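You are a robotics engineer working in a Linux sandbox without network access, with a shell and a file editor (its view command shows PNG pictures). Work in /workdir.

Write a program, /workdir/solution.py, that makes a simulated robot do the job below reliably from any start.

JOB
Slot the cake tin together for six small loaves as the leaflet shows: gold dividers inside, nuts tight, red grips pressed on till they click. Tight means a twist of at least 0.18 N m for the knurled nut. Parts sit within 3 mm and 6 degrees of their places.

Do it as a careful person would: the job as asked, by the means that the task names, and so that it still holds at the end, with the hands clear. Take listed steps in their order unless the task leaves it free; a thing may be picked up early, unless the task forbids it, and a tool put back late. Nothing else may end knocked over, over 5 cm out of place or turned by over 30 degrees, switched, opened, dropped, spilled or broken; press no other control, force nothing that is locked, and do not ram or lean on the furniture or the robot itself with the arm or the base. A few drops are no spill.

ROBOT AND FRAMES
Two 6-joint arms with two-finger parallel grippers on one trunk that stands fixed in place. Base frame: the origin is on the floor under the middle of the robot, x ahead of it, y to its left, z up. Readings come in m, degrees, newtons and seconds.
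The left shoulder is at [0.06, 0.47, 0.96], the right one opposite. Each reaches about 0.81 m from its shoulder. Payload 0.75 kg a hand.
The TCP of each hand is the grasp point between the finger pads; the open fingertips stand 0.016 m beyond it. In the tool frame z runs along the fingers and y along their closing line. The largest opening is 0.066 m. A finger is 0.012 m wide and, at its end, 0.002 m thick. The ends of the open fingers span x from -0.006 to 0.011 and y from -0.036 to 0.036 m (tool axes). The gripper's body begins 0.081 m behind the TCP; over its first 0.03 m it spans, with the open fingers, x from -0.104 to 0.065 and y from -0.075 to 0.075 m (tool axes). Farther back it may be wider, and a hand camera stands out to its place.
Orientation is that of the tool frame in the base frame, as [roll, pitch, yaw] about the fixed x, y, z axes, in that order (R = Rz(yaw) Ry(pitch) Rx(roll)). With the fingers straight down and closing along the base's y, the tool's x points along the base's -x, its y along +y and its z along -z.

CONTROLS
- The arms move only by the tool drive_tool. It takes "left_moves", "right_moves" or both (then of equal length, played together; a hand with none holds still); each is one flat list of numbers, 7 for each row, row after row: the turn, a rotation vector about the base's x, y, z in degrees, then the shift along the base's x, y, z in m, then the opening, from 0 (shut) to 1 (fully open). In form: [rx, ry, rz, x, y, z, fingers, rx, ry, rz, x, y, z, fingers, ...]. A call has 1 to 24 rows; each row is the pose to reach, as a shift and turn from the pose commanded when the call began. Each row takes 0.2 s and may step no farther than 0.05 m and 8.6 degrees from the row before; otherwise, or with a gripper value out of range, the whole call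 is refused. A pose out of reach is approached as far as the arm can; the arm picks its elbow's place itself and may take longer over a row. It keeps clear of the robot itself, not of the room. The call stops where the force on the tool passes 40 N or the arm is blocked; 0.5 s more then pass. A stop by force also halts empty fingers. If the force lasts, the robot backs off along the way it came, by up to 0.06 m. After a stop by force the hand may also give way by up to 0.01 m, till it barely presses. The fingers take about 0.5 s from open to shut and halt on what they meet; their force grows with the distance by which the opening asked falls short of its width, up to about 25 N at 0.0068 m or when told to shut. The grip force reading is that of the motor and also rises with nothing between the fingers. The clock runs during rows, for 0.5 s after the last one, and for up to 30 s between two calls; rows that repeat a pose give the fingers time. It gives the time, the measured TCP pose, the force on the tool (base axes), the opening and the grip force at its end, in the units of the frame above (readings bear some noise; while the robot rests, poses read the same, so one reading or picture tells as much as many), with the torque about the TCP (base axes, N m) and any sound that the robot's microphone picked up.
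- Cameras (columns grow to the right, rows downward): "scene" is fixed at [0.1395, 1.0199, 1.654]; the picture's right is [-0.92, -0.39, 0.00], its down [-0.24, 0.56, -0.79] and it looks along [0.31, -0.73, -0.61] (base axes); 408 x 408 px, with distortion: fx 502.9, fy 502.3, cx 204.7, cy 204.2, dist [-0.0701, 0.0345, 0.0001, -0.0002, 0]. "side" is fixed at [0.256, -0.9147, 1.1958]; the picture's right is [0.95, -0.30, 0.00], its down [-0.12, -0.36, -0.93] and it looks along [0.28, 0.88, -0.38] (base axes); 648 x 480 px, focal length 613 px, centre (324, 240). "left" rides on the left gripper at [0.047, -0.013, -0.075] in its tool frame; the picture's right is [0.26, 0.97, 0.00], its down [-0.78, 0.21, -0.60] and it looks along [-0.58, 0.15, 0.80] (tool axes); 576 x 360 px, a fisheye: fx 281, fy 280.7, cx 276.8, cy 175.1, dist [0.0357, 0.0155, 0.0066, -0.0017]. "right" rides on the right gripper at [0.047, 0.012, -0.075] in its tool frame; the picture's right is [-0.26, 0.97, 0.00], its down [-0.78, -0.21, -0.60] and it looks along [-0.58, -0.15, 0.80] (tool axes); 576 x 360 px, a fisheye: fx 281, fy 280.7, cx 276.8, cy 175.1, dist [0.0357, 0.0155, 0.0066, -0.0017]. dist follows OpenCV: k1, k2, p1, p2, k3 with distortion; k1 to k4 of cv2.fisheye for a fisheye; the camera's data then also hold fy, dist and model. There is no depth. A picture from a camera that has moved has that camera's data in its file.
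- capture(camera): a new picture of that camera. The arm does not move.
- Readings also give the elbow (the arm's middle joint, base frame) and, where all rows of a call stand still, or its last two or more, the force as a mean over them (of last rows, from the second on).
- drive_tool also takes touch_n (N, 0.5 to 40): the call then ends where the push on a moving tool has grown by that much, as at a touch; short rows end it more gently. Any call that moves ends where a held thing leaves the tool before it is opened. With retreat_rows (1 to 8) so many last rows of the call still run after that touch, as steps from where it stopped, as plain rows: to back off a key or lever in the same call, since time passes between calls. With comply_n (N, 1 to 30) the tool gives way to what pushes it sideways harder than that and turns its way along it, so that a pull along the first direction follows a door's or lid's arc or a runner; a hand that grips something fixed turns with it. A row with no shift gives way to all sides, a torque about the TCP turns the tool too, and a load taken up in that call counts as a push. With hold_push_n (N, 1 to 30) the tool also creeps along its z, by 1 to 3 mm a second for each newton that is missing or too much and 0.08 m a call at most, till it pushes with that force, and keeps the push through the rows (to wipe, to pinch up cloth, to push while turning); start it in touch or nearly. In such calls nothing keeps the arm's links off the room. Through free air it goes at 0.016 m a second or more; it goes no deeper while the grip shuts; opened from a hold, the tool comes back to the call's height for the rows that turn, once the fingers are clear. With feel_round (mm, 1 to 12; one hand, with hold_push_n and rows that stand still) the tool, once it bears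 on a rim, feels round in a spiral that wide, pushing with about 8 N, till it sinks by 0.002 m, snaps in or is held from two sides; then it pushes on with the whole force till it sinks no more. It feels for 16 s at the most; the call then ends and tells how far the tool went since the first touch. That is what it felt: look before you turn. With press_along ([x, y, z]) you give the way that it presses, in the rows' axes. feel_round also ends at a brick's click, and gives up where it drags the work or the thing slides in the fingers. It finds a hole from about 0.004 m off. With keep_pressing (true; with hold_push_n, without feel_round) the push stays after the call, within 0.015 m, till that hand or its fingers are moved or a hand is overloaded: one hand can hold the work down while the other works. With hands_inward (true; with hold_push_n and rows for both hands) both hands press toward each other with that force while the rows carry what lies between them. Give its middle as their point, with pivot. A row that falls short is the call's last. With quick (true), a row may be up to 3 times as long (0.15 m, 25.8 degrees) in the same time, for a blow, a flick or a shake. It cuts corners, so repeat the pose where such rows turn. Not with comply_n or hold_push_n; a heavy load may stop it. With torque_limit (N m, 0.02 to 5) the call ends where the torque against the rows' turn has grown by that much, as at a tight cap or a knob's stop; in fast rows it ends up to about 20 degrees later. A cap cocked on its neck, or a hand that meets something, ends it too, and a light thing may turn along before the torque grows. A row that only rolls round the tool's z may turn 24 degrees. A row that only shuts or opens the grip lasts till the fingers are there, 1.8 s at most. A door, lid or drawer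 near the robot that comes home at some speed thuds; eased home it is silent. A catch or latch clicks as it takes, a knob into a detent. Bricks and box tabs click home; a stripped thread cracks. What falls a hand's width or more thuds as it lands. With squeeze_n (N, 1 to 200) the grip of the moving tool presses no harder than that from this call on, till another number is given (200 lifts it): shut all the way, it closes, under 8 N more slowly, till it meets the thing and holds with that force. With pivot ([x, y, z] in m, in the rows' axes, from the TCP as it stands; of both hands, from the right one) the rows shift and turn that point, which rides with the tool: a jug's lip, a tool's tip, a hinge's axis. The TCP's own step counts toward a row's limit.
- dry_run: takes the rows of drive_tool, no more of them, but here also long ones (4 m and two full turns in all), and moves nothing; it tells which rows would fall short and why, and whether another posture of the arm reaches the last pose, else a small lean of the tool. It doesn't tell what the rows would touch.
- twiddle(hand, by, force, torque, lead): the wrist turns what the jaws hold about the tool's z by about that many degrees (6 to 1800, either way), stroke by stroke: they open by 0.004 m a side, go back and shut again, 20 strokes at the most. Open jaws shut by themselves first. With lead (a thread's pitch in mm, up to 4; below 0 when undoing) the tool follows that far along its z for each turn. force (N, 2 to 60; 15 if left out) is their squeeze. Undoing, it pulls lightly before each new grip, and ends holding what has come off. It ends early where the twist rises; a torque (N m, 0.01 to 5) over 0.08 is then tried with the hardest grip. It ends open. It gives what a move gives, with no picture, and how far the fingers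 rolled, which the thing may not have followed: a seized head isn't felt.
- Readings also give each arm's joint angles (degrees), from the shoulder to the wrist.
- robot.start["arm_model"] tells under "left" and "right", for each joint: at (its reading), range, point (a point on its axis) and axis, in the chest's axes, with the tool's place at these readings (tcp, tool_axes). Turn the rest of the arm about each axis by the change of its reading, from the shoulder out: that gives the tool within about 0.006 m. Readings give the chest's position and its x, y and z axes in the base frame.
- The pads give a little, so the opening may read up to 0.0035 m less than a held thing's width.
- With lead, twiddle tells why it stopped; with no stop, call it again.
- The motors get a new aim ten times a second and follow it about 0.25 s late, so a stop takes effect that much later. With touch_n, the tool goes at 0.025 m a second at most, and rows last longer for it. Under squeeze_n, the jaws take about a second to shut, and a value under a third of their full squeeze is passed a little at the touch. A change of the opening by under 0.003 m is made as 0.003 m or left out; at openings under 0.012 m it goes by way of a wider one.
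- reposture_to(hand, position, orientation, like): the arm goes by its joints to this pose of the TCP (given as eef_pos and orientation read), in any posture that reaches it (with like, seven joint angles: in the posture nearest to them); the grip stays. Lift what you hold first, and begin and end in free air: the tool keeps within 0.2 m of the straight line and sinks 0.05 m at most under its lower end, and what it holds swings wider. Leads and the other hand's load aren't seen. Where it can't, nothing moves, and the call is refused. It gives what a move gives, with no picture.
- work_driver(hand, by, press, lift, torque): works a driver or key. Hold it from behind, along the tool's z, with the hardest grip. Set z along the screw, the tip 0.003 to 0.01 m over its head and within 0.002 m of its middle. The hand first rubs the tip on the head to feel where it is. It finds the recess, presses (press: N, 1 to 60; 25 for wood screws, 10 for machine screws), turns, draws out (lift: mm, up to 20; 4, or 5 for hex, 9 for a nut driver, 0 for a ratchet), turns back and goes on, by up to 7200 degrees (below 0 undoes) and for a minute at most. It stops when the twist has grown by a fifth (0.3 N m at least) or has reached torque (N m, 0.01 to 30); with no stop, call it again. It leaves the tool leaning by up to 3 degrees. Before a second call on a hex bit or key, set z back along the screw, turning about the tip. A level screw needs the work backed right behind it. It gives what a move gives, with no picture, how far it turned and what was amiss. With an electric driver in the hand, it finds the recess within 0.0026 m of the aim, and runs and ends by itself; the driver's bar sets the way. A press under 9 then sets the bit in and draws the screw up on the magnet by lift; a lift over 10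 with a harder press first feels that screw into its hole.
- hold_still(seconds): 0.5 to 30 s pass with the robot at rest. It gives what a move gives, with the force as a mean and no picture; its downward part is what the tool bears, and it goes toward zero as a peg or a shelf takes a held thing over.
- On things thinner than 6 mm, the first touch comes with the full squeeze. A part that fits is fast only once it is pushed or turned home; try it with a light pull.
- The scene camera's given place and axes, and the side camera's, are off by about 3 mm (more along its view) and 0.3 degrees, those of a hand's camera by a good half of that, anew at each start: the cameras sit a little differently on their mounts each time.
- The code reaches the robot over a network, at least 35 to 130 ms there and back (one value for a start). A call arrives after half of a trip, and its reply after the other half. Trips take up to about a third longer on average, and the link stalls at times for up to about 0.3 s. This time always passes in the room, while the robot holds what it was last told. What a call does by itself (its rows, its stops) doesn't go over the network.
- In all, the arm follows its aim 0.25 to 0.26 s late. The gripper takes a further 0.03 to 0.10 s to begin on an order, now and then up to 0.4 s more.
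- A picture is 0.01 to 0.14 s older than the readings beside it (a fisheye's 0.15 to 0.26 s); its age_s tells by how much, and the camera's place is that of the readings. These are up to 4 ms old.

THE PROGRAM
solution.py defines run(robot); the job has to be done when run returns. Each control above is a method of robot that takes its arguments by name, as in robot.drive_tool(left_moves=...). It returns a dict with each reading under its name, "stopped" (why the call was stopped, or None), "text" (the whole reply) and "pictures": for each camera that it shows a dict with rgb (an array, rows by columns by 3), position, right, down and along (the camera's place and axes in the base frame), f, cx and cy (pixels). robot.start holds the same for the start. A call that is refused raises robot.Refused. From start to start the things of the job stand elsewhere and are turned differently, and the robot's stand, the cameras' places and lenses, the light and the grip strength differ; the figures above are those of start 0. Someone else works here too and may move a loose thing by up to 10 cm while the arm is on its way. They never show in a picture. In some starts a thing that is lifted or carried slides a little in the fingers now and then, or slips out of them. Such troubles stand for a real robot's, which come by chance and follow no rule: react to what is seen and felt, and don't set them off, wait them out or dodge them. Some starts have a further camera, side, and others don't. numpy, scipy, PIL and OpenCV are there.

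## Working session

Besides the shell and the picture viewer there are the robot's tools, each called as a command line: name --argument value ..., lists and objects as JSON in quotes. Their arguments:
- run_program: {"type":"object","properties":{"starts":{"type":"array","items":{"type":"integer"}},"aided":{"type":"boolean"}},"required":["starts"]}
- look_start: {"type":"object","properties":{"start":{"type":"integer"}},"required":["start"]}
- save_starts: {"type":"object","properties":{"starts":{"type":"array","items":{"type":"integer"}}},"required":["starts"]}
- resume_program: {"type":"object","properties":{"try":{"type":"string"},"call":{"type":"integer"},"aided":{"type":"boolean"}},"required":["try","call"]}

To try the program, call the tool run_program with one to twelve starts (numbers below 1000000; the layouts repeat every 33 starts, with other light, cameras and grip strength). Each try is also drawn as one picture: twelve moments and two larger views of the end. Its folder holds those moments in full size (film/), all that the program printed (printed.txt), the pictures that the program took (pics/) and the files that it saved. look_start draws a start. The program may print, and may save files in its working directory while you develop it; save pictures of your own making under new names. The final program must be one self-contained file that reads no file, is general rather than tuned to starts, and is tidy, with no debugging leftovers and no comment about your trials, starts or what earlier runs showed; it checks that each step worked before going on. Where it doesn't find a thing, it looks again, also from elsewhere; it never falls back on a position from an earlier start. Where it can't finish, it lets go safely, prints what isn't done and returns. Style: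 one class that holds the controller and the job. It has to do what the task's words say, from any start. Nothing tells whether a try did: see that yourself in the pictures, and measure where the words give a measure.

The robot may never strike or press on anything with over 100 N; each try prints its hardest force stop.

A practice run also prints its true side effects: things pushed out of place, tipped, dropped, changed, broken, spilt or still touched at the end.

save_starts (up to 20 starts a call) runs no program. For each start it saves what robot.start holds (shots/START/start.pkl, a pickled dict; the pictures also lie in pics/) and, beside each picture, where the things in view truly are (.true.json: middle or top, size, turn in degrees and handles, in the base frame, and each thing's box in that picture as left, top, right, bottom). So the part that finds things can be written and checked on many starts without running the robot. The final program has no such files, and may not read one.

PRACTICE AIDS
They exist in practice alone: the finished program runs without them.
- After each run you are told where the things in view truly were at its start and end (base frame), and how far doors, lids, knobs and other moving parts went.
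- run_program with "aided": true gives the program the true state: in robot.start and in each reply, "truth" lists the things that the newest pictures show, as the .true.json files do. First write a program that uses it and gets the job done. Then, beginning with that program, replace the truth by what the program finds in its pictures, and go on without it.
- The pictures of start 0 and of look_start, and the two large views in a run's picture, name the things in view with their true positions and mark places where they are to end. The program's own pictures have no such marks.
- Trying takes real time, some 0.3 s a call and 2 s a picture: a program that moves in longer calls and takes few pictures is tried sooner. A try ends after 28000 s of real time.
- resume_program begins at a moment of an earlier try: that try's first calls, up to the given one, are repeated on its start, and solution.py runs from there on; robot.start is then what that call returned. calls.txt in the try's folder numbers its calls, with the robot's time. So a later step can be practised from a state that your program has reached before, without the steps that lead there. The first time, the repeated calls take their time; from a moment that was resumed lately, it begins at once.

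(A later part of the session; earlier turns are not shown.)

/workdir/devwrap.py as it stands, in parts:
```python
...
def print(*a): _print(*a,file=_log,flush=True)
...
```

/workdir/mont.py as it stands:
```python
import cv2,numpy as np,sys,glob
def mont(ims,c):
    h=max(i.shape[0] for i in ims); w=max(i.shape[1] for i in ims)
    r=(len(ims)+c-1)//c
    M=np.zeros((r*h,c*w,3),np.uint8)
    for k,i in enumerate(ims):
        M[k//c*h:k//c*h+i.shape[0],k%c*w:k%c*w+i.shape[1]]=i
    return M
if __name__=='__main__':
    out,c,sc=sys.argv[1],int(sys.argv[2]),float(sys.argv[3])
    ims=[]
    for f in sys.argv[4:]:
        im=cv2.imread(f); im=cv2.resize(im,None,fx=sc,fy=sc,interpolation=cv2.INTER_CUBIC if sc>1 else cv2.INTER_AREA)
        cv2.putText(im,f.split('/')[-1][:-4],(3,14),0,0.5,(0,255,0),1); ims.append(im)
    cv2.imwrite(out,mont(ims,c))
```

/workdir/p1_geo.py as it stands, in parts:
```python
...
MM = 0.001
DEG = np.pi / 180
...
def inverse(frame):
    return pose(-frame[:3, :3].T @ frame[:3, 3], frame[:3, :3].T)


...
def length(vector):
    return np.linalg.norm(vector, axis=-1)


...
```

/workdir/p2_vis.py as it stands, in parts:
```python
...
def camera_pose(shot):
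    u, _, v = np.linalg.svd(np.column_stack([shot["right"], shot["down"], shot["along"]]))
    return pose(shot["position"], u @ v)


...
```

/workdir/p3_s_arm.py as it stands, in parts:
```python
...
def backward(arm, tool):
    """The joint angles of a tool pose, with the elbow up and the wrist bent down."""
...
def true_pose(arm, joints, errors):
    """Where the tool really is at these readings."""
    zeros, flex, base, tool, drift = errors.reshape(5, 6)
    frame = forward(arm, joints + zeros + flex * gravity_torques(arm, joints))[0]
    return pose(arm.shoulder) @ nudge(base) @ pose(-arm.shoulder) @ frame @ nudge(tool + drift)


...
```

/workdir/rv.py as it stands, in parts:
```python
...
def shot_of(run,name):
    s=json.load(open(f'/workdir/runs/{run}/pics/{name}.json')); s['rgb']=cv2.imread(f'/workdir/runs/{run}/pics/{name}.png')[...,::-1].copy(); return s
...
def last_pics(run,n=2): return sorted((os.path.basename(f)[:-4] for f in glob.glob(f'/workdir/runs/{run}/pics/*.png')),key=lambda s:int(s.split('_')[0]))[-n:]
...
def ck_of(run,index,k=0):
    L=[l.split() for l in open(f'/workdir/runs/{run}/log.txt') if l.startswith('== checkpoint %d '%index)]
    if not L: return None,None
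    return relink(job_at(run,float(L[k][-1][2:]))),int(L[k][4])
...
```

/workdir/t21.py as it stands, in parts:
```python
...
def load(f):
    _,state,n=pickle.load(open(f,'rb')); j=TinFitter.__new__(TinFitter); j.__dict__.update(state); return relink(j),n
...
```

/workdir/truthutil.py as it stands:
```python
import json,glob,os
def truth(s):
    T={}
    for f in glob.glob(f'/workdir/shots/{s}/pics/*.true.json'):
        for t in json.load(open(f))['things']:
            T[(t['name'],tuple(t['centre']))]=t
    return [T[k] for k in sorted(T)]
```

View /workdir/v/a.png

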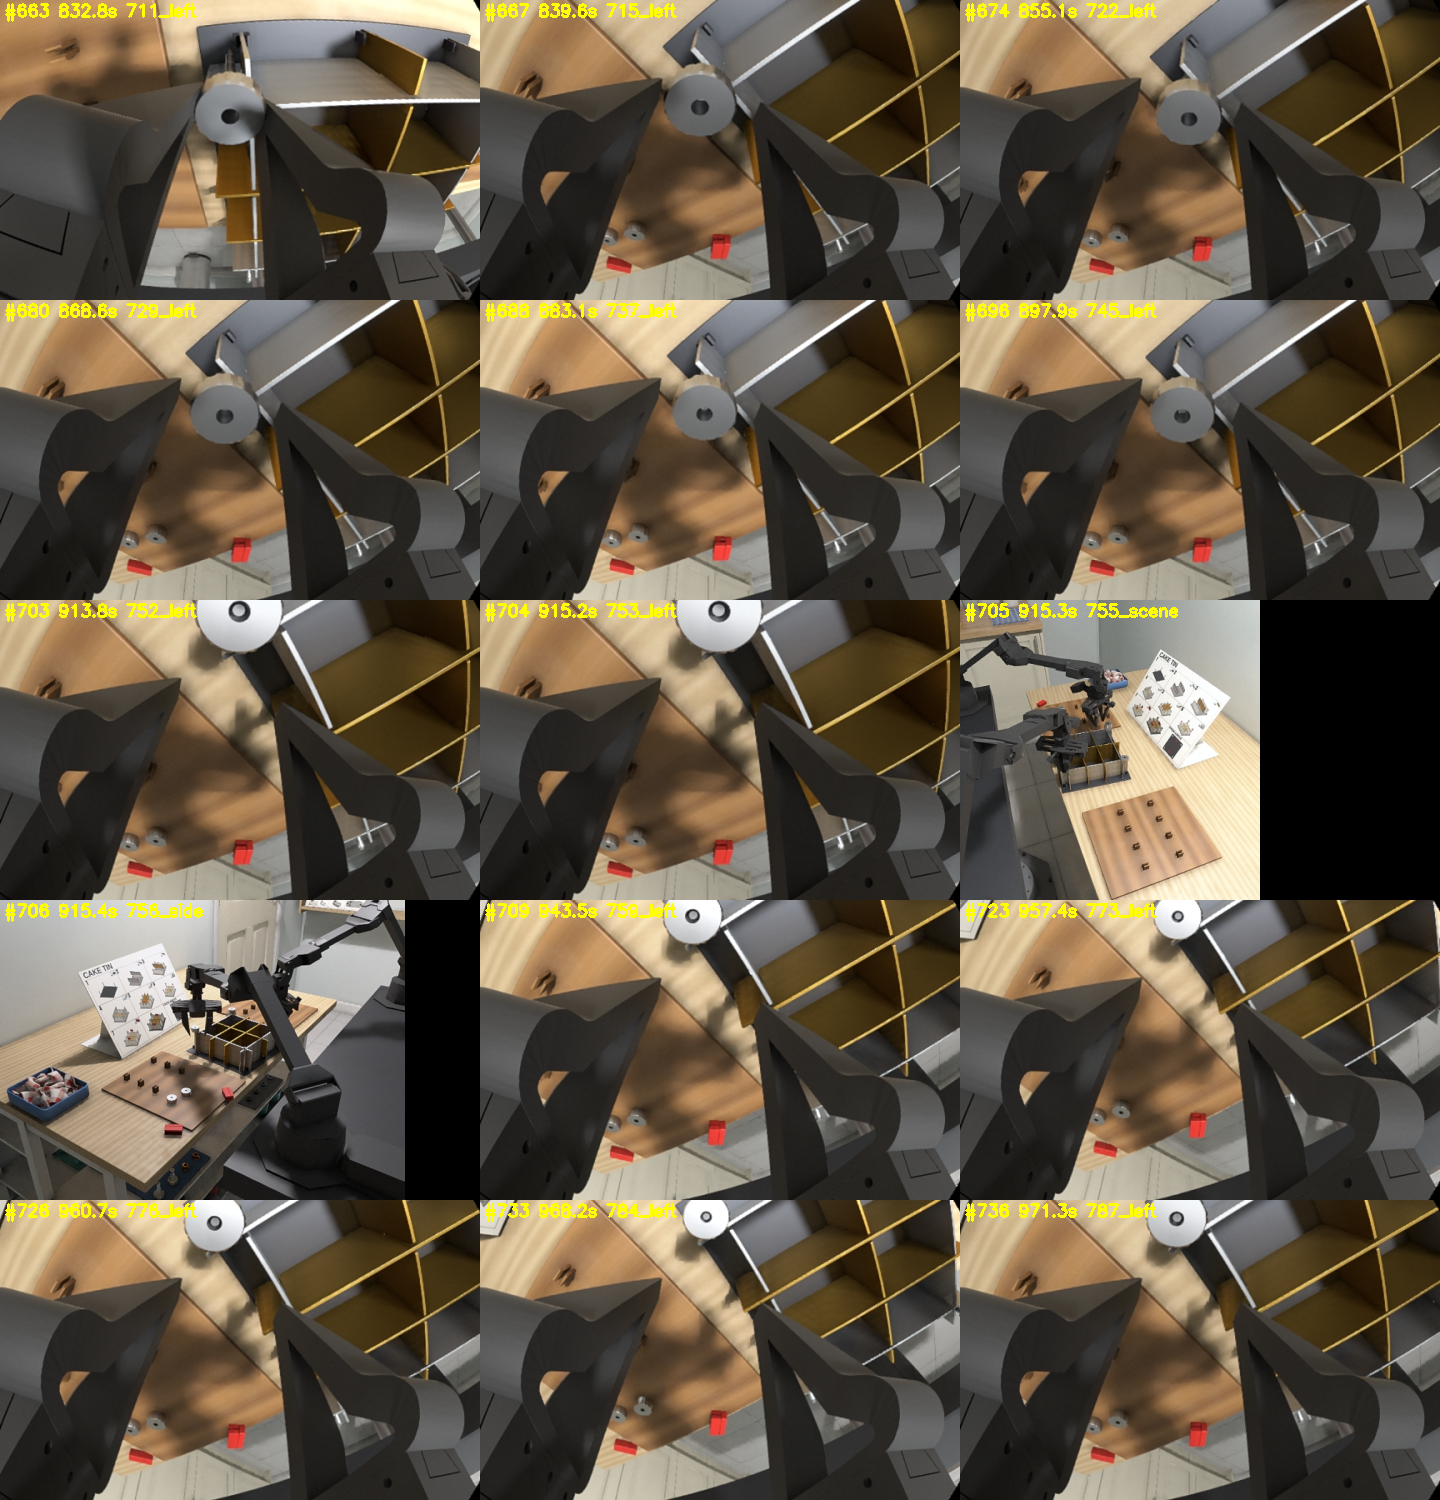

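```bash
cd /workdir; python - <<'E'
import cv2,numpy as np,json
P='runs/062_start43/pics/'
a=cv2.imread(P+'755_scene.png'); b=cv2.imread(P+'756_side.png')
a=cv2.resize(a[100:320,60:300],None,fx=3,fy=3,interpolation=cv2.INTER_CUBIC); b=cv2.resize(b[80:300,250:520],None,fx=3,fy=3,interpolation=cv2.INTER_CUBIC)
cv2.imwrite('v/b.png',np.hstack([a,b]))
for n in ('737_left','745_left','752_left'):
    print(n,json.load(open(P+n+'.json'))['position'])
E
ls runs/062_start43 runs/062_start43/film | head -60; cat p4_d_tin.py
```

```text
737_left [0.594, 0.1282, 0.9216]
745_left [0.5937, 0.1272, 0.9199]
752_left [0.5915, 0.133, 0.9094]
runs/062_start43:
calls.txt
ck_1255.00.pkl
ck_1349.60.pkl
ck_143.80.pkl
ck_1610.20.pkl
ck_1695.20.pkl
ck_1838.90.pkl
ck_1895.00.pkl
ck_1949.20.pkl
ck_1973.70.pkl
ck_1986.70.pkl
ck_250.90.pkl
ck_299.90.pkl
ck_36.80.pkl
ck_393.40.pkl
ck_487.40.pkl
ck_689.30.pkl
ck_999.90.pkl
film
film.png
log.txt
pics
printed.txt
solution.py

runs/062_start43/film:
00_0s.png
01_65s.png
02_119s.png
03_211s.png
04_327s.png
05_506s.png
06_743s.png
07_915s.png
08_1070s.png
09_1390s.png
10_1714s.png
11_1989s.png

    # ---- turning the tin

    def corner_tracks(self, arm, frames):
        """The ways in which a hand can follow a stud or a nut through these poses of the plate, and how far."""
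        others, tracks = self.obstacles(*(body for body in self.bodies if hangs_on(body, self.plate))), []
        walled = any(wall.parent is self.plate for wall in self.small.walls)
        turns = np.array([wrap(yaw_of(frame) - yaw_of(frames[0])) for frame in frames])
        # On a nut the hand turns with the tin, which trails, but keeps clockwise of it: that can only tighten the nut.
        turns -= np.clip(0.7 * turns, 0, 11 * DEG)
        for corner in self.corners:
            points = [apply(frame @ corner.seat, MM * Z) for frame in frames]
            headings = bearing(arm, points[0]) + turns if corner.part else [bearing(arm, point) for point in points]
            shallow = walled and corner.part is None
            for lean, swing in product(range(0, 31 if shallow else 51, 10), range(-100, 61, 20) if corner.part else (-25, 0, 25)):
                tools = [pinch(point, hand_axes(heading + swing * DEG, lean * DEG), (5.5 if walled else 12) * MM)
                         for point, heading in zip(points, headings)]
                strains = []
                for tool in tools:
                    if effort(arm, tool) > 1 or min(room(tool, 0.04, others, TABLE + WALL_HIGH * walled)) < 5 * MM:
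                        break
                    strains.append(effort(arm, tool))
                if len(strains) > 1:
                    cost = max(strains) ** 2 + lean / (25 if shallow else 50) + abs(swing) / 100 + bool(corner.part)
                    width = 2 * (NUT_RADIUS if corner.part else STUD_RADIUS)
                    tracks.append(Record(tools=np.array(tools), count=len(strains), cost=cost, width=width,
                                         opening=width + 0.018, squeeze=12 if corner.part else 200))
        return tracks

    def plan_turn(self, frames):
        """A track for each hand, such that the two take the tin as far as they can through these poses."""
        plans = []
        for left, right in product(*(self.corner_tracks(arm, frames) for arm in self.arms)):
            clear = (hands_gap(left.tools, right.tools) > 0.015) & (left.tools[:, 1, 3] > right.tools[:, 1, 3] - 0.03)
            count = min(left.count, right.count, [*clear, False].index(False))
            if count > 1:
                plans.append((count, -left.cost - right.cost, (left, right)))
        if not plans:
            raise RuntimeError("can't get both hands on the tin")
        count, _, pair = max(plans, key=lambda plan: plan[:2])
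        for track in pair:
            track.tools = track.tools[:count]
        return pair

    def kept_clear(self, frames):
        """Poses of the tin, shifted to the right as far as it takes to clear the small stand and the loose parts."""
        bodies = [self.small, *(part for part in self.loose if part.parent is None and part.local[1, 3] > frames[0][1, 3])]
        points = np.vstack([apply(world(body), body.shape.points) for body in bodies])
        shifts = -np.outer(np.arange(0, 0.06, 2 * MM), Y)
        for frame in frames:
            local = apply(inverse(frame), points - shifts[:, None])
            clear = np.abs(local[..., :2]).max(2).min(1) > PLATE_HALF + 5 * MM
            yield shifted(frame, shifts[clear.argmax()])

    def turn_tin(self, goal, done=lambda: False):
        """Slides the tin towards a pose with both hands, each pinching a stud or a nut."""
        for attempt in range(8):
            start = self.plate.local
            distance, angle = apart(start, goal)
            if distance < (8 + 2 * attempt) * MM and angle < (5 + attempt) * DEG or done():
                return
            trail = 5 * DEG * np.sign(wrap(yaw_of(goal) - yaw_of(start))) * any(corner.part for corner in self.corners)
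            shares = np.linspace(0, 1, int(max(distance / 0.012, angle / (6 * DEG))) + 3)
            frames = [pose(between(start, goal, min(1, 2 * share))[:3, 3], between(start, goal, share))
                      @ flat(0, 0, 0, share * trail) for share in shares]
            holds = list(zip(self.arms, self.plan_turn([start, *self.kept_clear(frames[1:])])))
            if not self.pinch_corners(holds):
                continue
            before = self.hand_line()
            reply = self.drive({arm.side: self.route(arm, [self.plate.local @ inverse(start) @ tool
                                                           for tool in track.tools[1:]], 0.016) for arm, track in holds}, True)
            self.relax(*self.arms)
            self.plate.local = self.hand_line() @ inverse(before) @ self.plate.local
            self.let_go([track.opening for _, track in holds], *self.arms, height=0.06)
            self.loosen(self.plate, planar(9, 4) if reply["stopped"] else planar(3, 1.5))
            for stand in (self.small, self.large):
                self.loosen(stand, planar(1.5, 0.5))
            self.confirm(self.plate, *self.arms)
        raise RuntimeError("the tin doesn't follow the hands")

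    def pinch_corners(self, holds):
        """Shuts hands on studs or nuts, given as (arm, track). False if the tin has moved or they miss."""
        start, arms = self.plate.local, [arm for arm, _ in holds]
        for arm, track in holds:
            arm.opening = track.opening
        self.fly([(arm, shifted(track.tools[0], 0.055 * Z)) for arm, track in holds])
        if not self.confirm(self.plate, *arms) or apart(self.plate.local, start)[0] > 8 * MM:
            return False
        goals = [(arm, self.plate.local @ inverse(start) @ track.tools[0]) for arm, track in holds]
        if self.close_on(goals, [track.width for _, track in holds], [track.squeeze for _, track in holds]):
            return True
        self.let_go([track.opening for _, track in holds], *arms, height=0.06)
        self.loosen(self.plate, planar(3, 1.5))
        self.confirm(self.plate, *arms)
        return False

    def hand_line(self):
        """The level frame between the two hands' pads."""
        a, b = (apply(arm.hand.local, PAD) for arm in self.arms)
        return flat(*(a + b)[:2] / 2, 0, np.arctan2(*(a - b)[1::-1]))

    def tin_places(self):
        """Places beside the small stand at which the tin can turn, from the nearest to the farthest."""
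        side = apply(self.small.local, (self.small.shape.boxes[0, 1, 0], 0, 0))[1]
        return [(max(self.front + back, 0.385), side - SWEEP, TABLE) for back in (0.01, 0.035, 0.06)]

    def present(self, tasks, strain):
        """Turns the tin, where needed, till a hand can do one of the tasks, and returns that one."""
        for attempt in range(4):
            ready = [task for task in tasks if strain(self.plate.local, task) <= 1]
            if ready:
                return ready[0]
            choices, yaw = [], yaw_of(self.plate.local)
            for frame in self.kept_clear([flat(x, y + nearer, z, yaw + angle * DEG) for (x, y, z), nearer, angle in
                                          product(self.tin_places(), (0, 0.035), range(-170, 171, 10))]):
                angle = wrap(yaw_of(frame) - yaw) / DEG
                strains = np.array([strain(frame, task) for task in tasks])
                gain = np.interp(strains, (0.5, 0.85, 1, 3), (1, 0.8, 0.1, 0)).sum()
                choices.append((gain - abs(angle + 10) / 250 - 2 * apart(frame, self.plate.local)[0], frame))
            goal = max(choices, key=lambda choice: choice[0])[1]
            self.clear_way(goal)
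            self.turn_tin(goal, lambda: min(strain(self.plate.local, task) for task in tasks) < 0.75)
        raise RuntimeError("can't turn the tin to where the hand reaches")

    def work_pose(self):
        """A pose for the tin in which each arm works along one set of walls."""
        choices = []
        for place, yaw in product(self.tin_places(), range(-60, -34, 5)):
            frame = flat(*place, yaw * DEG)
            cost = sum(self.wall_hold(arm, wall, [frame @ seat]).cost for arm, wall, seat in (
                (self.left, self.small.walls[0], wall_seat(LONG_ROWS[0], False)),
                (self.left, self.small.walls[0], wall_seat(LONG_ROWS[-1], False)),
                (self.right, self.large.walls[0], wall_seat(CROSS_ROWS[0], True)),
                (self.right, self.large.walls[0], wall_seat(CROSS_ROWS[-1], True))))
            choices.append((cost + abs(yaw + 45) / 100 + 6 * max(0, self.front + 0.04 - place[0]), frame))
        return facing(min(choices, key=lambda choice: choice[0])[1], yaw_of(self.plate.local))

    def clear_way(self, goal, slide=0 * X):
        """Moves the loose parts away from where the tin is going to turn, and from where the small stand is to slide."""
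        centres = np.linspace(self.plate.local[:2, 3], goal[:2, 3], 5)

        def in_the_way(part):
            points = apply(world(part), part.shape.points[::4])
            ahead = min(self.board_edge(point - share * slide)[0] for point in points for share in (0, 0.5, 1))
            return (part.parent is None or not part.flat) and (
                length(centres - points[:, None, :2]).min() < SWEEP + 0.01 or (slide.any() and ahead < 8 * MM))

        for attempt in range(12):
            blocking = [part for part in self.loose if in_the_way(part)]
            if blocking:
                self.move_part(blocking[attempt % len(blocking)])

    def make_room(self, work):
        """Finds the nuts and the grips, and clears the table for the tin."""
        self.search_loose()
        self.clear_way(work, self.stand_slide(work))
        self.park(self.left)
        short = SWEEP + 3 * MM - off_board(self.large.local, self.large.shape, work[:3, 3])[0]
        short = min(short, 0.037 - apart(self.large.local, self.large.home)[0])
        if short > 4 * MM:
            self.slide_stand(self.right, self.large, self.large.walls[1], -short * self.large.local[:3, 1])
```

View /workdir/v/b.png

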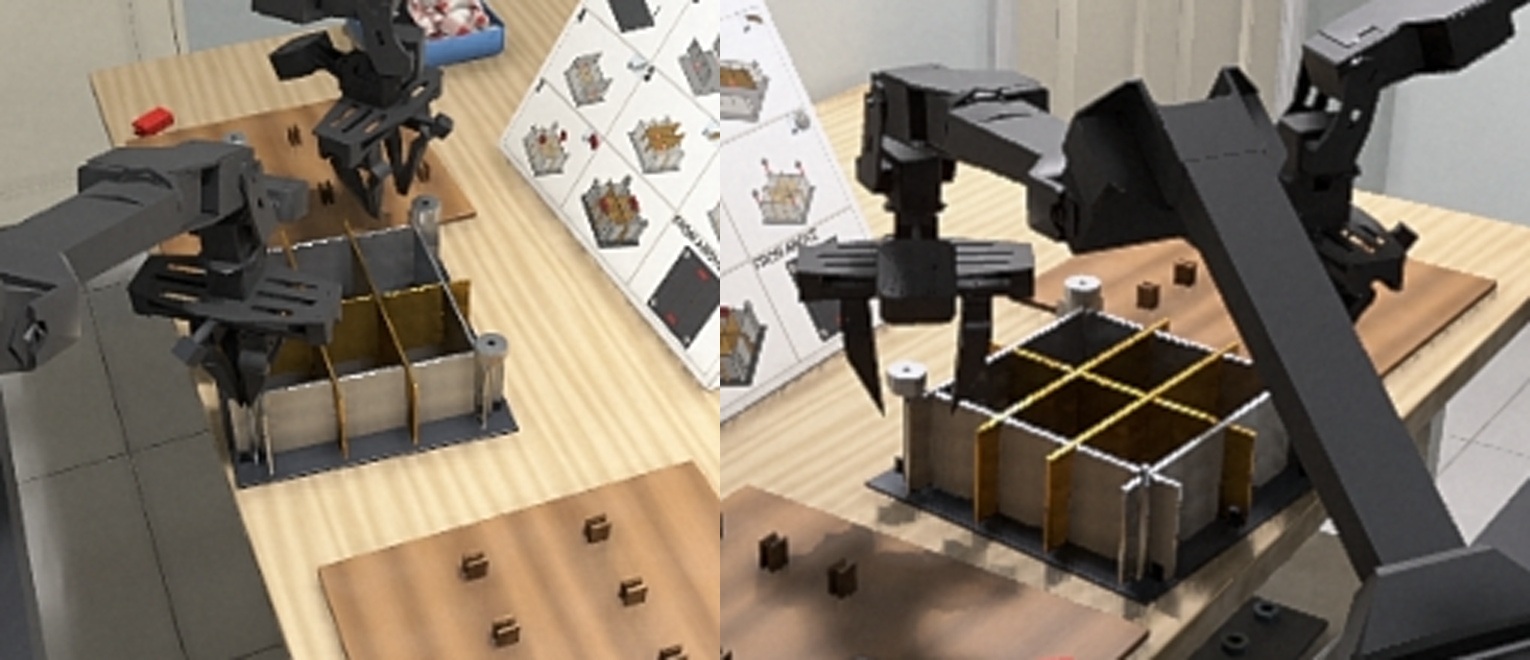

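```bash
cd /workdir; cat p4_b_survey.py; grep -n "NUT_HOLD\|NUT_OPENING\|STROKE\|FIRST_ROLL\|LIGHT_SQUEEZE\|NUT_SEAT\|THREAD\b" p1*.py p2*.py p3*.py p4_[a-e]*.py | head -20
```

```text
    # ---- finding things

    def locate(self, node, views, low, high, yaws):
        """Searches a part of the table for the plate or a stand, with the walls that it carries."""
        group = [node] + [wall for wall in self.walls if hangs_on(wall, node)]
        known = [body for body in self.bodies if not hangs_on(body, node)]
        fixed = [view for view in views if view.node.parent is None]
        guesses = []
        for some in [fixed] * bool(fixed) + [[view] for view in views if view.node.parent is not None]:
            for frame, merit in sweep(some, node, group, low, high, yaws, solids_of(known), count=2):
                taken = any(apart(frame, body.local)[0] < 0.18 for body in known if body.parent is None)
                if merit > 3 and not taken and all(apart(frame, other)[0] > 8 * MM for other in guesses):
                    guesses.append(frame)
        before, best = node.local, None
        self.loosen(node, planar(12, 3), anew=True)
        for node.local in guesses:
            result = self.weigh(views, group + known, 6000)
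            count, share = self.evidence(result, node)
            result.frame, result.worth = node.local, result.merit - 0.3 * result.count.sum()
            if count > 30 and share > 0.42 and (best is None or result.worth > best.worth):
                best = result
        node.local = before if best is None else best.frame
        if best is not None:
            self.bodies = known + group + [body for body in without(self.bodies, *known, *group)]
            self.believe(best)
        return best is not None

    def reconcile(self, views):
        """Fits the belief to some views, and calibrates an arm anew if its picture doesn't agree with the rest."""
        result = self.weigh(views, self.bodies, 6000)
        doubtful = [(arm, view) for view, share in zip(views, result.by_view) for arm in self.arms
                    if view.node.parent is arm.hand and share < 0.64]
        if doubtful:
            for node in (self.plate, self.small, self.large):
                self.loosen(node, planar(2, 0.4))
            for arm, view in doubtful:
                self.calibrate(arm, view)
            result = self.weigh(views, self.bodies)
        if result.total > 0.4:
            self.believe(result)

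    def survey(self):
        """Finds the stands and the plate, which way the pegs run and which walls are gold."""
        regions = [(self.small, (0.35, 0.05), (0.72, 0.52), np.arange(-114, -65, 3) * DEG),
                   (self.large, (0.35, -0.55), (0.72, -0.1), np.arange(-24, 25, 3) * DEG),
                   (self.plate, (0.3, -0.25), (0.72, 0.25), np.arange(-45, 45, 3) * DEG)]
        kept = []
        for left, right, lean in (((0.34, 0.3), (0.37, -0.1), -6), ((0.33, 0.1), (0.37, -0.36), -3),
                                  ((0.3, 0.45), (0.3, -0.02), -14), ((0.42, 0.3), (0.42, -0.25), 0)):
            self.fly([(arm, pose((*place, 1.04), hand_axes(0, lean * DEG)))
                      for arm, place in zip(self.arms, (left, right))], 1.0)
            views = self.views(*self.arms, fixed=True)
            if self.bodies:
                self.reconcile(views)
            for _ in range(2):
                found = [region for region in regions if self.locate(region[0], views, *region[1:])]
                regions = without(regions, *found)
                if found:
                    self.reconcile(views)
            if not regions:
                for view in views:
                    view.by_hand, view.node = view.node.parent is not None, make_node(world(view.node))
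                kept += views
                if len(kept) > len(views) and self.tell_pegs([view for view in kept if view.by_hand]):
                    break
        else:
            raise RuntimeError("can't make out the " + (regions[0][0].name if regions else "pegs"))
        for stand, golden in ((self.small, 1), (self.large, 2)):
            order = np.argsort(-goldness(kept, stand.walls, solids_of(self.bodies)))
            for rank, index in enumerate(order):
                stand.walls[index].gold = rank < golden
            stand.home = stand.local
        self.front = apply(self.small.local, box_corners(*self.small.shape.boxes[0]))[:, 0].min()
        # The leaflet leans behind the stands, and the hands keep out of there.
        x, y = self.front + 0.365, (self.small.local + self.large.local)[1, 3] / 2
        self.backdrop = np.array([(x + 0.3 * z, y + side, TABLE + z)
                                  for side in np.linspace(-0.18, 0.18, 19) for z in np.linspace(0, 0.33, 17)])

    def tell_pegs(self, views):
        """Turns the plate's frame so that its x runs along the pegs' rows. False if the pictures don't tell."""
        solids = solids_of(without(self.bodies, self.plate))
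        frames = [self.plate.local @ flat(0, 0, 0, angle) for angle in (0, 90 * DEG)]
        found = [peg_darkness(views, frame, solids) for frame in frames]
        dark = [np.mean(values) if values else 0.08 for values in found]
        if not any(found) or abs(dark[0] - dark[1]) < 0.12:
            return False
        self.plate.local = frames[np.argmax(dark)]
        self.loosen(self.plate, planar(1.5, 0.4), anew=True)
        return True

    def confirm(self, node, *arms):
        """Looks at the plate or a stand, and searches for it if it isn't where it was. True if it was there."""
        result = self.look(*arms)
        count, share = self.evidence(result, node)
        if count > 15 and share > 0.4:
            return True
        place, yaw = node.local[:3, 3], yaw_of(node.local)
        for attempt in range(3):
            if attempt:
                heading = bearing(arms[0], place) + (attempt - 1) * 0.5
                self.fly([(arms[0], self.viewpoint(arms[0], place, 0.3, heading))], CARRY_HEIGHT)
            views = self.views(*arms, fixed=True)
            if self.locate(node, views, place - 0.13, place + 0.13, yaw + np.arange(-42, 43, 3) * DEG):
                self.reconcile(views)
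                return False
        raise RuntimeError(f"can't find the {node.name}")

    def board_edge(self, place):
        """How far a place lies outside the small stand's board, and the heading that leads out over the nearest edge."""
        distance, out = off_board(self.small.local, self.small.shape, place)
        return distance, yaw_of(self.small.local) + np.arctan2(out[1], out[0])

    def supports(self, place, size):
        """The floors on which a thing of this size may lie at a place, and the edge on which it may lean, if any."""
        outside, heading = self.board_edge(place)
        on_plate = np.abs(apply(inverse(self.plate.local), place)[:2]).max() < PLATE_HALF
        floors = [TABLE + BOARD_THICK] * int(outside < 7 * MM) + [TABLE + PLATE_THICK * on_plate] * int(outside > 5 * MM)
        return floors, heading if -5 * MM < outside < size + 10 * MM else None

    def note_loose(self, view, low, high):
        """Brings the list of loose nuts and grips up to date with what a view shows of a part of the table."""
        others = [body for body in self.bodies if body.parent is not None]
        solids = solids_of(others) + [(self.plate.local, np.array([[(-0.11, -0.11, 0), (0.11, 0.11, 0.1)]]))] * any(
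            body.parent is self.plate for body in others)
        eye, found = world(view.node)[:3, 3], []
        for name, shape, spot, fit_part, least in (("nut", NUT, spot_nuts, fit_nut, 0.5),
                                                   ("grip", GRIP, spot_grips, fit_grip, 0.4)):
            for guess in spot(view, solids, low, high):
                result = fit_part([view], guess, *self.supports(guess[:3, 3], shape.points[:, 0].max()), others)
                part = make_node(result.frame, None, shape, name)
                part.flat, part.range = result.flat, length(result.frame[:3, 3] - eye)
                shows = np.isfinite(seen_colours([view], apply(part.local, shape.points), [])).mean()
                fresh = all(apart(part.local, other.local)[0] > 0.015 for other in found)
                if result.merit > least and shows > 0.85 and fresh:
                    found.append(part)
        for old in self.loose:
            place = world(old)[:3, 3]
            around = place + np.c_[circle(0.02, 6), np.zeros(6)]
            in_sight = (not np.isnan(seen_colours([view], around, solids)).any() and length(place - eye) < 0.3
                        and np.all((low < around[:, :2]) & (around[:, :2] < high)))
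            same = [part for part in found if part.name == old.name and length(part.local[:3, 3] - place) < 0.02]
            if same and same[0].range > 1.5 * old.range and apart(same[0].local, world(old))[0] < 6 * MM:
                found = without(found, same[0])
            elif same or in_sight:
                self.loose = without(self.loose, old)
        for part in found:
            if self.board_edge(part.local[:3, 3])[0] < 0:
                hang(part, self.small)
        self.loose += found
        return found

    def parts(self, name):
        return [part for part in self.loose if part.name == name]

    def missing(self):
        """Whether fewer nuts or grips are known to lie loose than the tin still needs."""
        bare = [place.name for place in self.corners + self.sides if place.part is None]
        return any(len(self.parts(name)) < bare.count(name) for name in bare)

    def search_loose(self, near=None):
        """Looks over the table, first around a place if one is given, till no nut or grip is missing."""
        arm = self.left
        places = [] if near is None else [near, *near + np.c_[circle(0.075, 5), np.zeros(5)]]
        places += [apply(self.small.local, (x, y, 0)) for x, y in (
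            (0.11, -0.1), (-0.08, -0.1), (0.19, -0.14), (0, -0.2), (-0.2, -0.05), (0.07, 0.04), (-0.08, 0.05),
            (0.2, -0.02), (-0.2, -0.18), (0.3, -0.12), (0, -0.08), (0.2, 0.1), (-0.3, -0.1))]
        places += list(self.plate.local[:3, 3] + np.c_[circle(0.18, 8), np.zeros(8)])
        for place in places:
            if not self.missing():
                break
            arm.opening = OPEN
            self.fly([(arm, self.viewpoint(arm, place, 0.26))], CARRY_HEIGHT)
            self.note_loose(self.look(arm).views[0], (self.front - 0.1, -0.3), (self.front + 0.33, 0.72))
p3_parts.py:12:NUT_SEAT = 0.0813
p3_q_loose.py:7:THREAD, NUT_HOLD, NUT_OPENING, PITCH = 6.2 * MM, 0.013, 0.043, 1 * MM
p3_q_loose.py:8:STROKE, FIRST_ROLL = 163 * DEG, -100 * DEG
p3_q_loose.py:9:LIGHT_SQUEEZE, TIGHT_TWIST, WRIST_FRICTION = 10, 0.235, 0.03
p4_a_core.py:36:        self.corners = [Record(name="nut", seat=pose((i * STUD_AT[0], j * STUD_AT[1], NUT_SEAT)), part=None, done=False)
p4_c_loose.py:149:            part.local, deviations = shifted(place.seat, (THREAD - 0.7 * PITCH) * Z), spread((0.2, 0.2, 0.7), 0)
```

```bash
cd /workdir; cat s8.py; cat rv.py
```

```text
VERBOSE=0; KEEP=False; MOST=0
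def script(j,index):
    j.take_weight(j.arms); arm=j.left; R=j.right
    j.fly([(R,pose((0.42,-0.1,1.0),hand_axes(0.6))),(arm,pose((0.42,0.57,0.79),hand_axes(0)))],1.0)
    j.go([(R,pose((0.42,-0.1,1.0),hand_axes(0.6)))],0.5*MM)
    for k in range(3):
        a=R.read[:3,3]/MM
        r=j.drive({'left':j.route(arm,[pose((0.42,0.57,0.735),hand_axes(0))],0.01)},True,touch_n=4)
        b=R.read[:3,3]/MM; j.rise(0.03,arm)
        print(r['stopped'],'right',a,b,R.read[:3,3]/MM)
    j.go([(R,pose((0.42,-0.1,1.03),hand_axes(0.6)))]); print(R.hand.local[:3,3]/MM,R.bias/DEG)
    shout('END')
import pickle,sys,glob,json,os
exec(''.join(open(f).read() for f in sorted(glob.glob('/workdir/p[1-4]_*.py'))))
from mont import mont
from truthutil import truth
_d=open('/workdir/dev.py').read(); exec(_d[_d.index('def draw'):])
np.set_printoptions(precision=4,suppress=True,linewidth=200)
def job_of(run,k=-1):
    fs=sorted(glob.glob(f'/workdir/runs/{run}/ck_*.pkl'),key=lambda f:float(f.split('ck_')[1][:-4]))
    index,state,n=pickle.load(open(fs[k],'rb')); j=TinFitter.__new__(TinFitter); j.__dict__.update(state); return j
def shot_of(run,name):
    s=json.load(open(f'/workdir/runs/{run}/pics/{name}.json')); s['rgb']=cv2.imread(f'/workdir/runs/{run}/pics/{name}.png')[...,::-1].copy(); return s
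def view_of(j,run,name):
    s=shot_of(run,name); j.robot=Record(capture=lambda camera:dict(pictures={camera:s})); return j.hand_view(j.left if 'left' in name else j.right)
def last_pics(run,n=2): return sorted((os.path.basename(f)[:-4] for f in glob.glob(f'/workdir/runs/{run}/pics/*.png')),key=lambda s:int(s.split('_')[0]))[-n:]
def pic_of_call(run,n):
    "name of the picture taken by call n (captures are matched in order)"
    caps=[int(l.split()[0]) for l in open(f'/workdir/runs/{run}/calls.txt') if 'capture' in l]
    names=[p for p in last_pics(run,100000) if not p.startswith('000')]
    return names[len(names)-len(caps)+max(i for i,c in enumerate(caps) if c<=n)]
def job_at(run,clock):
    fs=sorted(glob.glob(f'/workdir/runs/{run}/ck_*.pkl'),key=lambda f:float(f.split('ck_')[1][:-4]))
    return job_of(run,max(i for i,f in enumerate(fs) if float(f.split('ck_')[1][:-4])<=clock+1))
def relink(j):
    for a in j.arms: a.unreached=getattr(a,"unreached",[])
    for n in j.bodies+j.loose: n.shape=next(k for k in (PLATE,LONG_WALL,CROSS_WALL,SMALL_STAND,LARGE_STAND,NUT,TAKEN_NUT,GRIP) if k.lines.shape==n.shape.lines.shape and k.boxes.shape==n.shape.boxes.shape)
    return j
def ck_of(run,index,k=0):
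    L=[l.split() for l in open(f'/workdir/runs/{run}/log.txt') if l.startswith('== checkpoint %d '%index)]
    if not L: return None,None
    return relink(job_at(run,float(L[k][-1][2:]))),int(L[k][4])
def pics_before(run,call,n=2):
    caps=[int(l.split()[0]) for l in open(f'/workdir/runs/{run}/calls.txt') if 'capture' in l]
    return [pic_of_call(run,c) for c in caps if c<call][-n:]
```

```bash
cd /workdir; cat > t24.py <<'E'
from rv import *
run='062_start43'
j,n=ck_of(run,6,1); A=j.left
np.set_printoptions(precision=1,suppress=True)
for name in ['711_left','715_left','722_left','729_left','737_left','745_left','752_left','753_left','759_left','773_left']:
    s=shot_of(run,name); r=camera_pose(s)@inverse(A.given); q=backward(A,r); T=true_pose(A,q,A.errors)
    print(name,T[:3,3]/MM,T[:3,2]/DEG,q/DEG)
E
python t24.py; cat p3_s_arm.py
```

```text
711_left [549.2 150.4 835.4] [ -0.4   0.3 -57.3] [-31.5  56.5  40.8  -4.1  81.7 163. ]
715_left [545.2 150.9 837.6] [ -0.1  -0.  -57.3] [ -31.7   54.8   43.7   -4.    80.2 -162.8]
722_left [553.7 148.4 842. ] [  0.5  -0.3 -57.3] [ -31.5   56.9   38.9   -3.9   82.3 -162.8]
729_left [549.6 149.4 836.4] [  0.2  -0.2 -57.3] [ -31.6   56.1   41.5   -4.    80.9 -162.9]
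737_left [551.8 147.1 842.4] [  0.5  -0.4 -57.3] [ -31.7   56.5   39.6   -4.    82.  -162.5]
745_left [551.6 146.2 840.6] [  0.6  -0.4 -57.3] [ -31.8   56.6   39.7   -4.    81.7 -162.5]
752_left [548.5 152.  830.7] [  0.1  -0.2 -57.3] [ -31.4   55.7   43.3   -4.1   79.5 -162.5]
753_left [548.5 151.9 831. ] [  0.1  -0.2 -57.3] [ -31.5   55.7   43.4   -4.    79.5 -162.5]
759_left [545.3 141.1 866.3] [  0.3  -0.2 -57.3] [ -32.5   55.3   37.3   -3.9   85.8 -163. ]
773_left [546.7 141.5 891.4] [  1.9  -1.3 -57.3] [ -32.4   52.5   37.9   -3.9   86.  -162.8]

# ---------------------------------------------------------------- the arms

def arm_geometry(start, side):
    """Link lengths and joint ranges of an arm. Joints are counted as on the right arm, in radians."""
    model = start["arm_model"][side]
    shoulder, elbow, wrist = (np.array(model["point"][i]) for i in (1, 3, 5))
    signs = np.array([-1, 1, 1, -1, 1, -1]) if side == "left" else np.ones(6)
    used = [0, 1, 3, 4, 5, 6]
    upper = elbow - shoulder
    at = np.array(model["at"])[used] * DEG
    outward = turn(signs[0] * at[0] * Z) @ X
    return Record(side=side, shoulder=shoulder + start["chest position"], upper=length(upper), fore=length(wrist - elbow),
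                  span=length(model["tcp"] - wrist), crook=np.arctan2(upper @ outward, upper[2]) - at[1],
                  limits=np.sort(np.array(model["range"])[used] * DEG * signs[:, None], 1))


def forward(arm, joints):
    """The tool's pose at these joint angles, with the elbow and the wrist."""
    waist = turn(joints[0] * Z)
    elbow = arm.shoulder + arm.upper * waist @ turn((joints[1] + arm.crook) * Y) @ Z
    forearm = waist @ turn((joints[1] + joints[2]) * Y)
    wrist = elbow + arm.fore * forearm @ Z
    axes = forearm @ turn(joints[3] * Z) @ turn(joints[4] * Y) @ turn(joints[5] * Z)
    return pose(wrist + arm.span * axes @ Z, axes), elbow, wrist


def stretch(arm, tool):
    """The distance from the shoulder to the wrist, as a share of the straight arm."""
    return length(tool[:3, 3] - arm.span * tool[:3, 2] - arm.shoulder) / (arm.upper + arm.fore)


def backward(arm, tool):
    """The joint angles of a tool pose, with the elbow up and the wrist bent down."""
    wrist = tool[:3, 3] - arm.span * tool[:3, 2] - arm.shoulder
    bend = np.arccos(np.clip((wrist @ wrist - arm.upper ** 2 - arm.fore ** 2) / (2 * arm.upper * arm.fore), -1, 1))
    waist = np.arctan2(wrist[1], wrist[0])
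    lift = (np.arctan2(np.hypot(*wrist[:2]), wrist[2]) - arm.crook
            - np.arctan2(arm.fore * np.sin(bend), arm.upper + arm.fore * np.cos(bend)))
    rest = (turn(waist * Z) @ turn((lift + bend + arm.crook) * Y)).T @ tool[:3, :3]
    return np.array([waist, lift, bend + arm.crook, np.arctan2(rest[1, 2], rest[0, 2]),
                     np.arccos(np.clip(rest[2, 2], -1, 1)), np.arctan2(rest[2, 1], -rest[2, 0])])


def jacobian(arm, joints):
    """How the tool shifts and turns, in base axes, with each joint."""
    tool, elbow, wrist = forward(arm, joints)
    pitch = turn(joints[0] * Z) @ Y
    forearm = unit(wrist - elbow)
    axes = np.array([Z, pitch, pitch, forearm, turn(joints[3] * forearm) @ pitch, tool[:3, 2]])
    points = np.array([arm.shoulder, arm.shoulder, elbow, wrist, wrist, wrist])
    return np.vstack([np.cross(axes, tool[:3, 3] - points).T, axes.T])


def gravity_torques(arm, joints):
    """A rough figure for what the arm's own weight asks of each joint."""
    tool, elbow, wrist = forward(arm, joints)
    columns = jacobian(arm, joints)
    torques = np.zeros(6)
    for mass, centre, carried_by in ((0.8, (arm.shoulder + 2 * elbow) / 3, 2), (0.75, (elbow + wrist) / 2, 3),
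                                     (0.8, apply(tool, (-0.015, 0, -0.12)), 6)):
        weight = -9.81 * mass * Z
        torques[:carried_by] += (np.r_[weight, np.cross(centre - tool[:3, 3], weight)] @ columns)[:carried_by]
    return torques


SOFTNESS = DEG * np.array([0.15, 0.12, 0.2, 0.5, 0.3, 6])


def lag_model(arm, joints):
    """How far each joint sags, and half the play within which its friction holds it."""
    torques = gravity_torques(arm, joints)
    return (SOFTNESS * (1, 1, 1, 1, 1, 0) * torques,
            DEG * (np.array([0.14, 0.05, 0.35, 0.15, 0.23, 0.1]) + np.array([0, 0.105, 0, 0, 0, 0]) * np.abs(torques)))


DRIFT = spread(0.6, 0.15)
# How far an arm may be off: joint zeros, joints' flex under load, shoulder's place, tool's place, and the rest.
ARM_DOUBT = np.r_[DEG * np.array([3, 0.7, 0.9, 4, 2.5, 3.5]), DEG * np.array([0, 0.2, 0.2, 0.2, 0.2, 0]),
                  spread((5, 4, 2.5), (0.3, 0.3, 0)), spread(0.8, 0.3), DRIFT]


def true_pose(arm, joints, errors):
    """Where the tool really is at these readings."""
    zeros, flex, base, tool, drift = errors.reshape(5, 6)
    frame = forward(arm, joints + zeros + flex * gravity_torques(arm, joints))[0]
    return pose(arm.shoulder) @ nudge(base) @ pose(-arm.shoulder) @ frame @ nudge(tool + drift)


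def error_link(arm, joints, errors):
    """How the tool shifts and turns, in its own axes, with each of an arm's errors."""
    back = inverse(true_pose(arm, joints, errors))
    return np.column_stack([step_of(back @ true_pose(arm, joints, errors + change)) / 1e-5
                            for change in 1e-5 * np.eye(len(errors))])


def arm_doubt(arm):
    """The covariance of an arm's errors: together they turn the hand by degrees, but shift it by millimetres only."""
    place = (0.45, arm.shoulder[1] / 2, 0.9)
    link = error_link(arm, backward(arm, pose(place, hand_axes(bearing(arm, place)))), 0 * ARM_DOUBT)[:3]
    doubt = np.diag(ARM_DOUBT ** 2)
    return doubt - doubt @ link.T @ np.linalg.solve(link @ doubt @ link.T + (3 * MM) ** 2 * np.eye(3), link @ doubt)


def joints_for(arm, goal):
    """The readings at which the tool really is at the goal."""
    zeros, flex, base, tool, drift = arm.errors.reshape(5, 6)
    frame = pose(arm.shoulder) @ inverse(nudge(base)) @ pose(-arm.shoulder) @ goal @ inverse(nudge(tool + drift))
    joints = backward(arm, frame) - zeros
    return joints - flex * gravity_torques(arm, joints)


EASY_REACH, FULL_REACH = 0.93, 0.972
BENCH_EDGE = np.array([0.16, 0.86])


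def trunk_gap(tool):
    """The room between a hand and the front edge of the bench that carries the arms."""
    return (length(np.maximum(apply(tool, HAND_BALLS[:, :3])[:, ::2] - BENCH_EDGE, 0)) - HAND_BALLS[:, 3]).min()


def effort(arm, tool):
    """How awkward a pose is for an arm: 0 when easy, 1 at the limit of what it does precisely."""
    shunned = [2 - np.sum(np.divide(apart(tool, other), (0.06, 20 * DEG))) for other in arm.unreached]
    tool = shifted(tool, -arm.errors[12:15])
    joints = backward(arm, tool)
    return max(0, (stretch(arm, tool) - EASY_REACH) / (FULL_REACH - EASY_REACH), (35 - joints[4] / DEG) / 20,
               *(1.4 - np.minimum(joints - arm.limits[:, 0], arm.limits[:, 1] - joints) / (20 * DEG)),
               1.2 - trunk_gap(tool) / 0.025, *shunned)


def within_reach(arm, tool):
    """The pose, drawn in towards the shoulder as far as needed."""
    wrist = tool[:3, 3] - arm.span * tool[:3, 2] - arm.shoulder - arm.errors[12:15]
    most = np.sqrt(max((FULL_REACH * (arm.upper + arm.fore)) ** 2 - wrist[2] ** 2, 0.01))
    return shifted(tool, wrist * (1, 1, 0) * min(0, most / length(wrist[:2]) - 1))


def bearing(arm, point):
    """The heading from an arm's shoulder to a point."""
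    return np.arctan2(point[1] - arm.shoulder[1], point[0] - arm.shoulder[0])


def between(a, b, share):
    """The pose part of the way from one pose to another."""
    return pose(a[:3, 3] + share * (b[:3, 3] - a[:3, 3]), turn(share * turn_of(b @ inverse(a))) @ a[:3, :3])


def apart(a, b):
    """Distance and angle between two poses."""
    return length(a[:3, 3] - b[:3, 3]), length(turn_of(inverse(a) @ b))


HAND_BOXES = MM * np.array([[(-22, -75, -115), (22, 75, -81)], [(-104, -35, -150), (0, 35, -81)],
                            [(0, -30, -125), (65, 30, -81)], [(-35, -35, -215), (35, 35, -100)]])


def arm_solids(arm, joints, gap, tool=None):
    """Boxes that stand for an arm, with their poses."""
    read, elbow, wrist = forward(arm, joints)
    fingers = [np.sort(np.array([(-x, gap / 2, low), (x * 0.8, gap / 2 + thick, high)]) * (1, side, 1), 0)
               for x, thick, low, high in MM * np.array([(9, 7, 0, 16), (17, 14, -20, 0), (27, 25, -81, -20)])
               for side in (-1, 1)]
    solids = [(read if tool is None else tool, np.vstack([HAND_BOXES, fingers]))]
    pitch = turn(joints[0] * Z) @ Y
    for a, b, half in ((arm.shoulder - 0.13 * Z, arm.shoulder, 0.07), (arm.shoulder, elbow, 0.05), (elbow, wrist, 0.04)):
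        axes = np.column_stack([np.cross(pitch, unit(b - a)), pitch, unit(b - a)])
        solids.append((pose(a, axes), np.array([[(-half, -half, -0.03), (half, half, length(b - a) + 0.03)]])))
    return solids
```

```bash
cd /workdir; cat > t25.py <<'E'
from rv import *
np.set_printoptions(precision=1,suppress=True)
for run in sys.argv[1:]:
    j,n=ck_of(run,6,1); A=j.left; out=[]; last=None
    for name in last_pics(run,10000):
        if 'left' not in name: continue
        s=json.load(open(f'/workdir/runs/{run}/pics/{name}.json'))
        r=camera_pose(s)@inverse(A.given); q=backward(A,r); T=true_pose(A,q,A.errors)
        if abs(q[5]/DEG+163)<4 and T[2,3]<0.86 and T[2,3]>0.8:
            if last is None or length(T[:2,3]-last)>0.02 or int(name.split('_')[0])>ln+45: out.append('\n  (%d %d)'%tuple(T[:2,3]/MM))
            out.append('%.0f'%(T[2,3]/MM-800)); last=T[:2,3]; ln=int(name.split('_')[0])
    print(run,*out)
E
python t25.py $(ls runs | grep ^062)
```

```text
062_start43 
  (394 152) 38 41 41 35 40 34 39 
  (380 136) 38 37 
  (545 150) 38 42 36 42 41 31 31 
  (373 146) 35 38 36 38 35 33 32 
  (531 164) 43 
  (349 159) 35 39 37 40 35 33 32
062_start47 
  (245 -28) 35 42 42 44 36 38 
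  (388 103) 37 44 39 39 39 36 35 
  (479 72) 45 48 43 41 42 35 34 
  (280 57) 37 39 40 41 36 29 29 
  (294 86) 34
062_start49 
  (408 153) 36 40 40 39 37 36 
  (348 153) 37 40 39 40 38 34 33 
  (542 155) 41 41 42 39 35 34 35 
  (327 -29) 37 49 40 37 36 33 35 34 35 34 35 36
062_start55 
  (339 -11) 38 39 39 35 28 33 32 
  (378 11) 33 46 37 34 36 36 39 
  (370 16) 33 39 43 39 37 34 34 
  (384 7) 38 32 41 45 39 36
062_start58 
  (400 160) 38 42 42 39 37 37 34 
  (349 150) 37 41 42 38 36 35 34 
  (513 163) 34 47 47 44 37 36 31 
  (357 161) 39 39 40 40 38 34 33
062_start64 
  (391 61) 37 39 45 36 42 37 37 
  (239 -64) 36 37 43 38 39 35 
  (338 51) 38 41 42 43 35 32 35 
  (456 62) 36 47 44 38 36 
  (441 48) 33 
  (460 26) 42
062_start77 
  (403 157) 38 45 39 40 41 39 37 
  (317 184) 44 42 41 38 37 36 
  (288 161) 36 42 42 42 37 37 34 
  (304 -31) 36 43 45 46 39 45 35
062_start81 
  (410 95) 39 39 41 39 41 34 37 
  (363 107) 40 40 40 41 37 37 36 36 
  (362 110) 36 41 39 39 39 34 34 34 34 
  (354 112) 35 47 41 39 38 36 30 31
062_start84 
  (244 -67) 37 35 37 37 32 31 34 
  (398 59) 34 42 35 40 36 37 33 
  (329 51) 36 38 36 40 36 32 36 
  (431 53) 36 45 36 35 33 44 34
062_start86 
  (400 104) 35 40 40 36 40 35 33 
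  (348 110) 38 40 40 39 37 33 32 
  (344 116) 36 41 41 41 36 36 34 
  (352 113) 37 43 40 42 38 36 34
```

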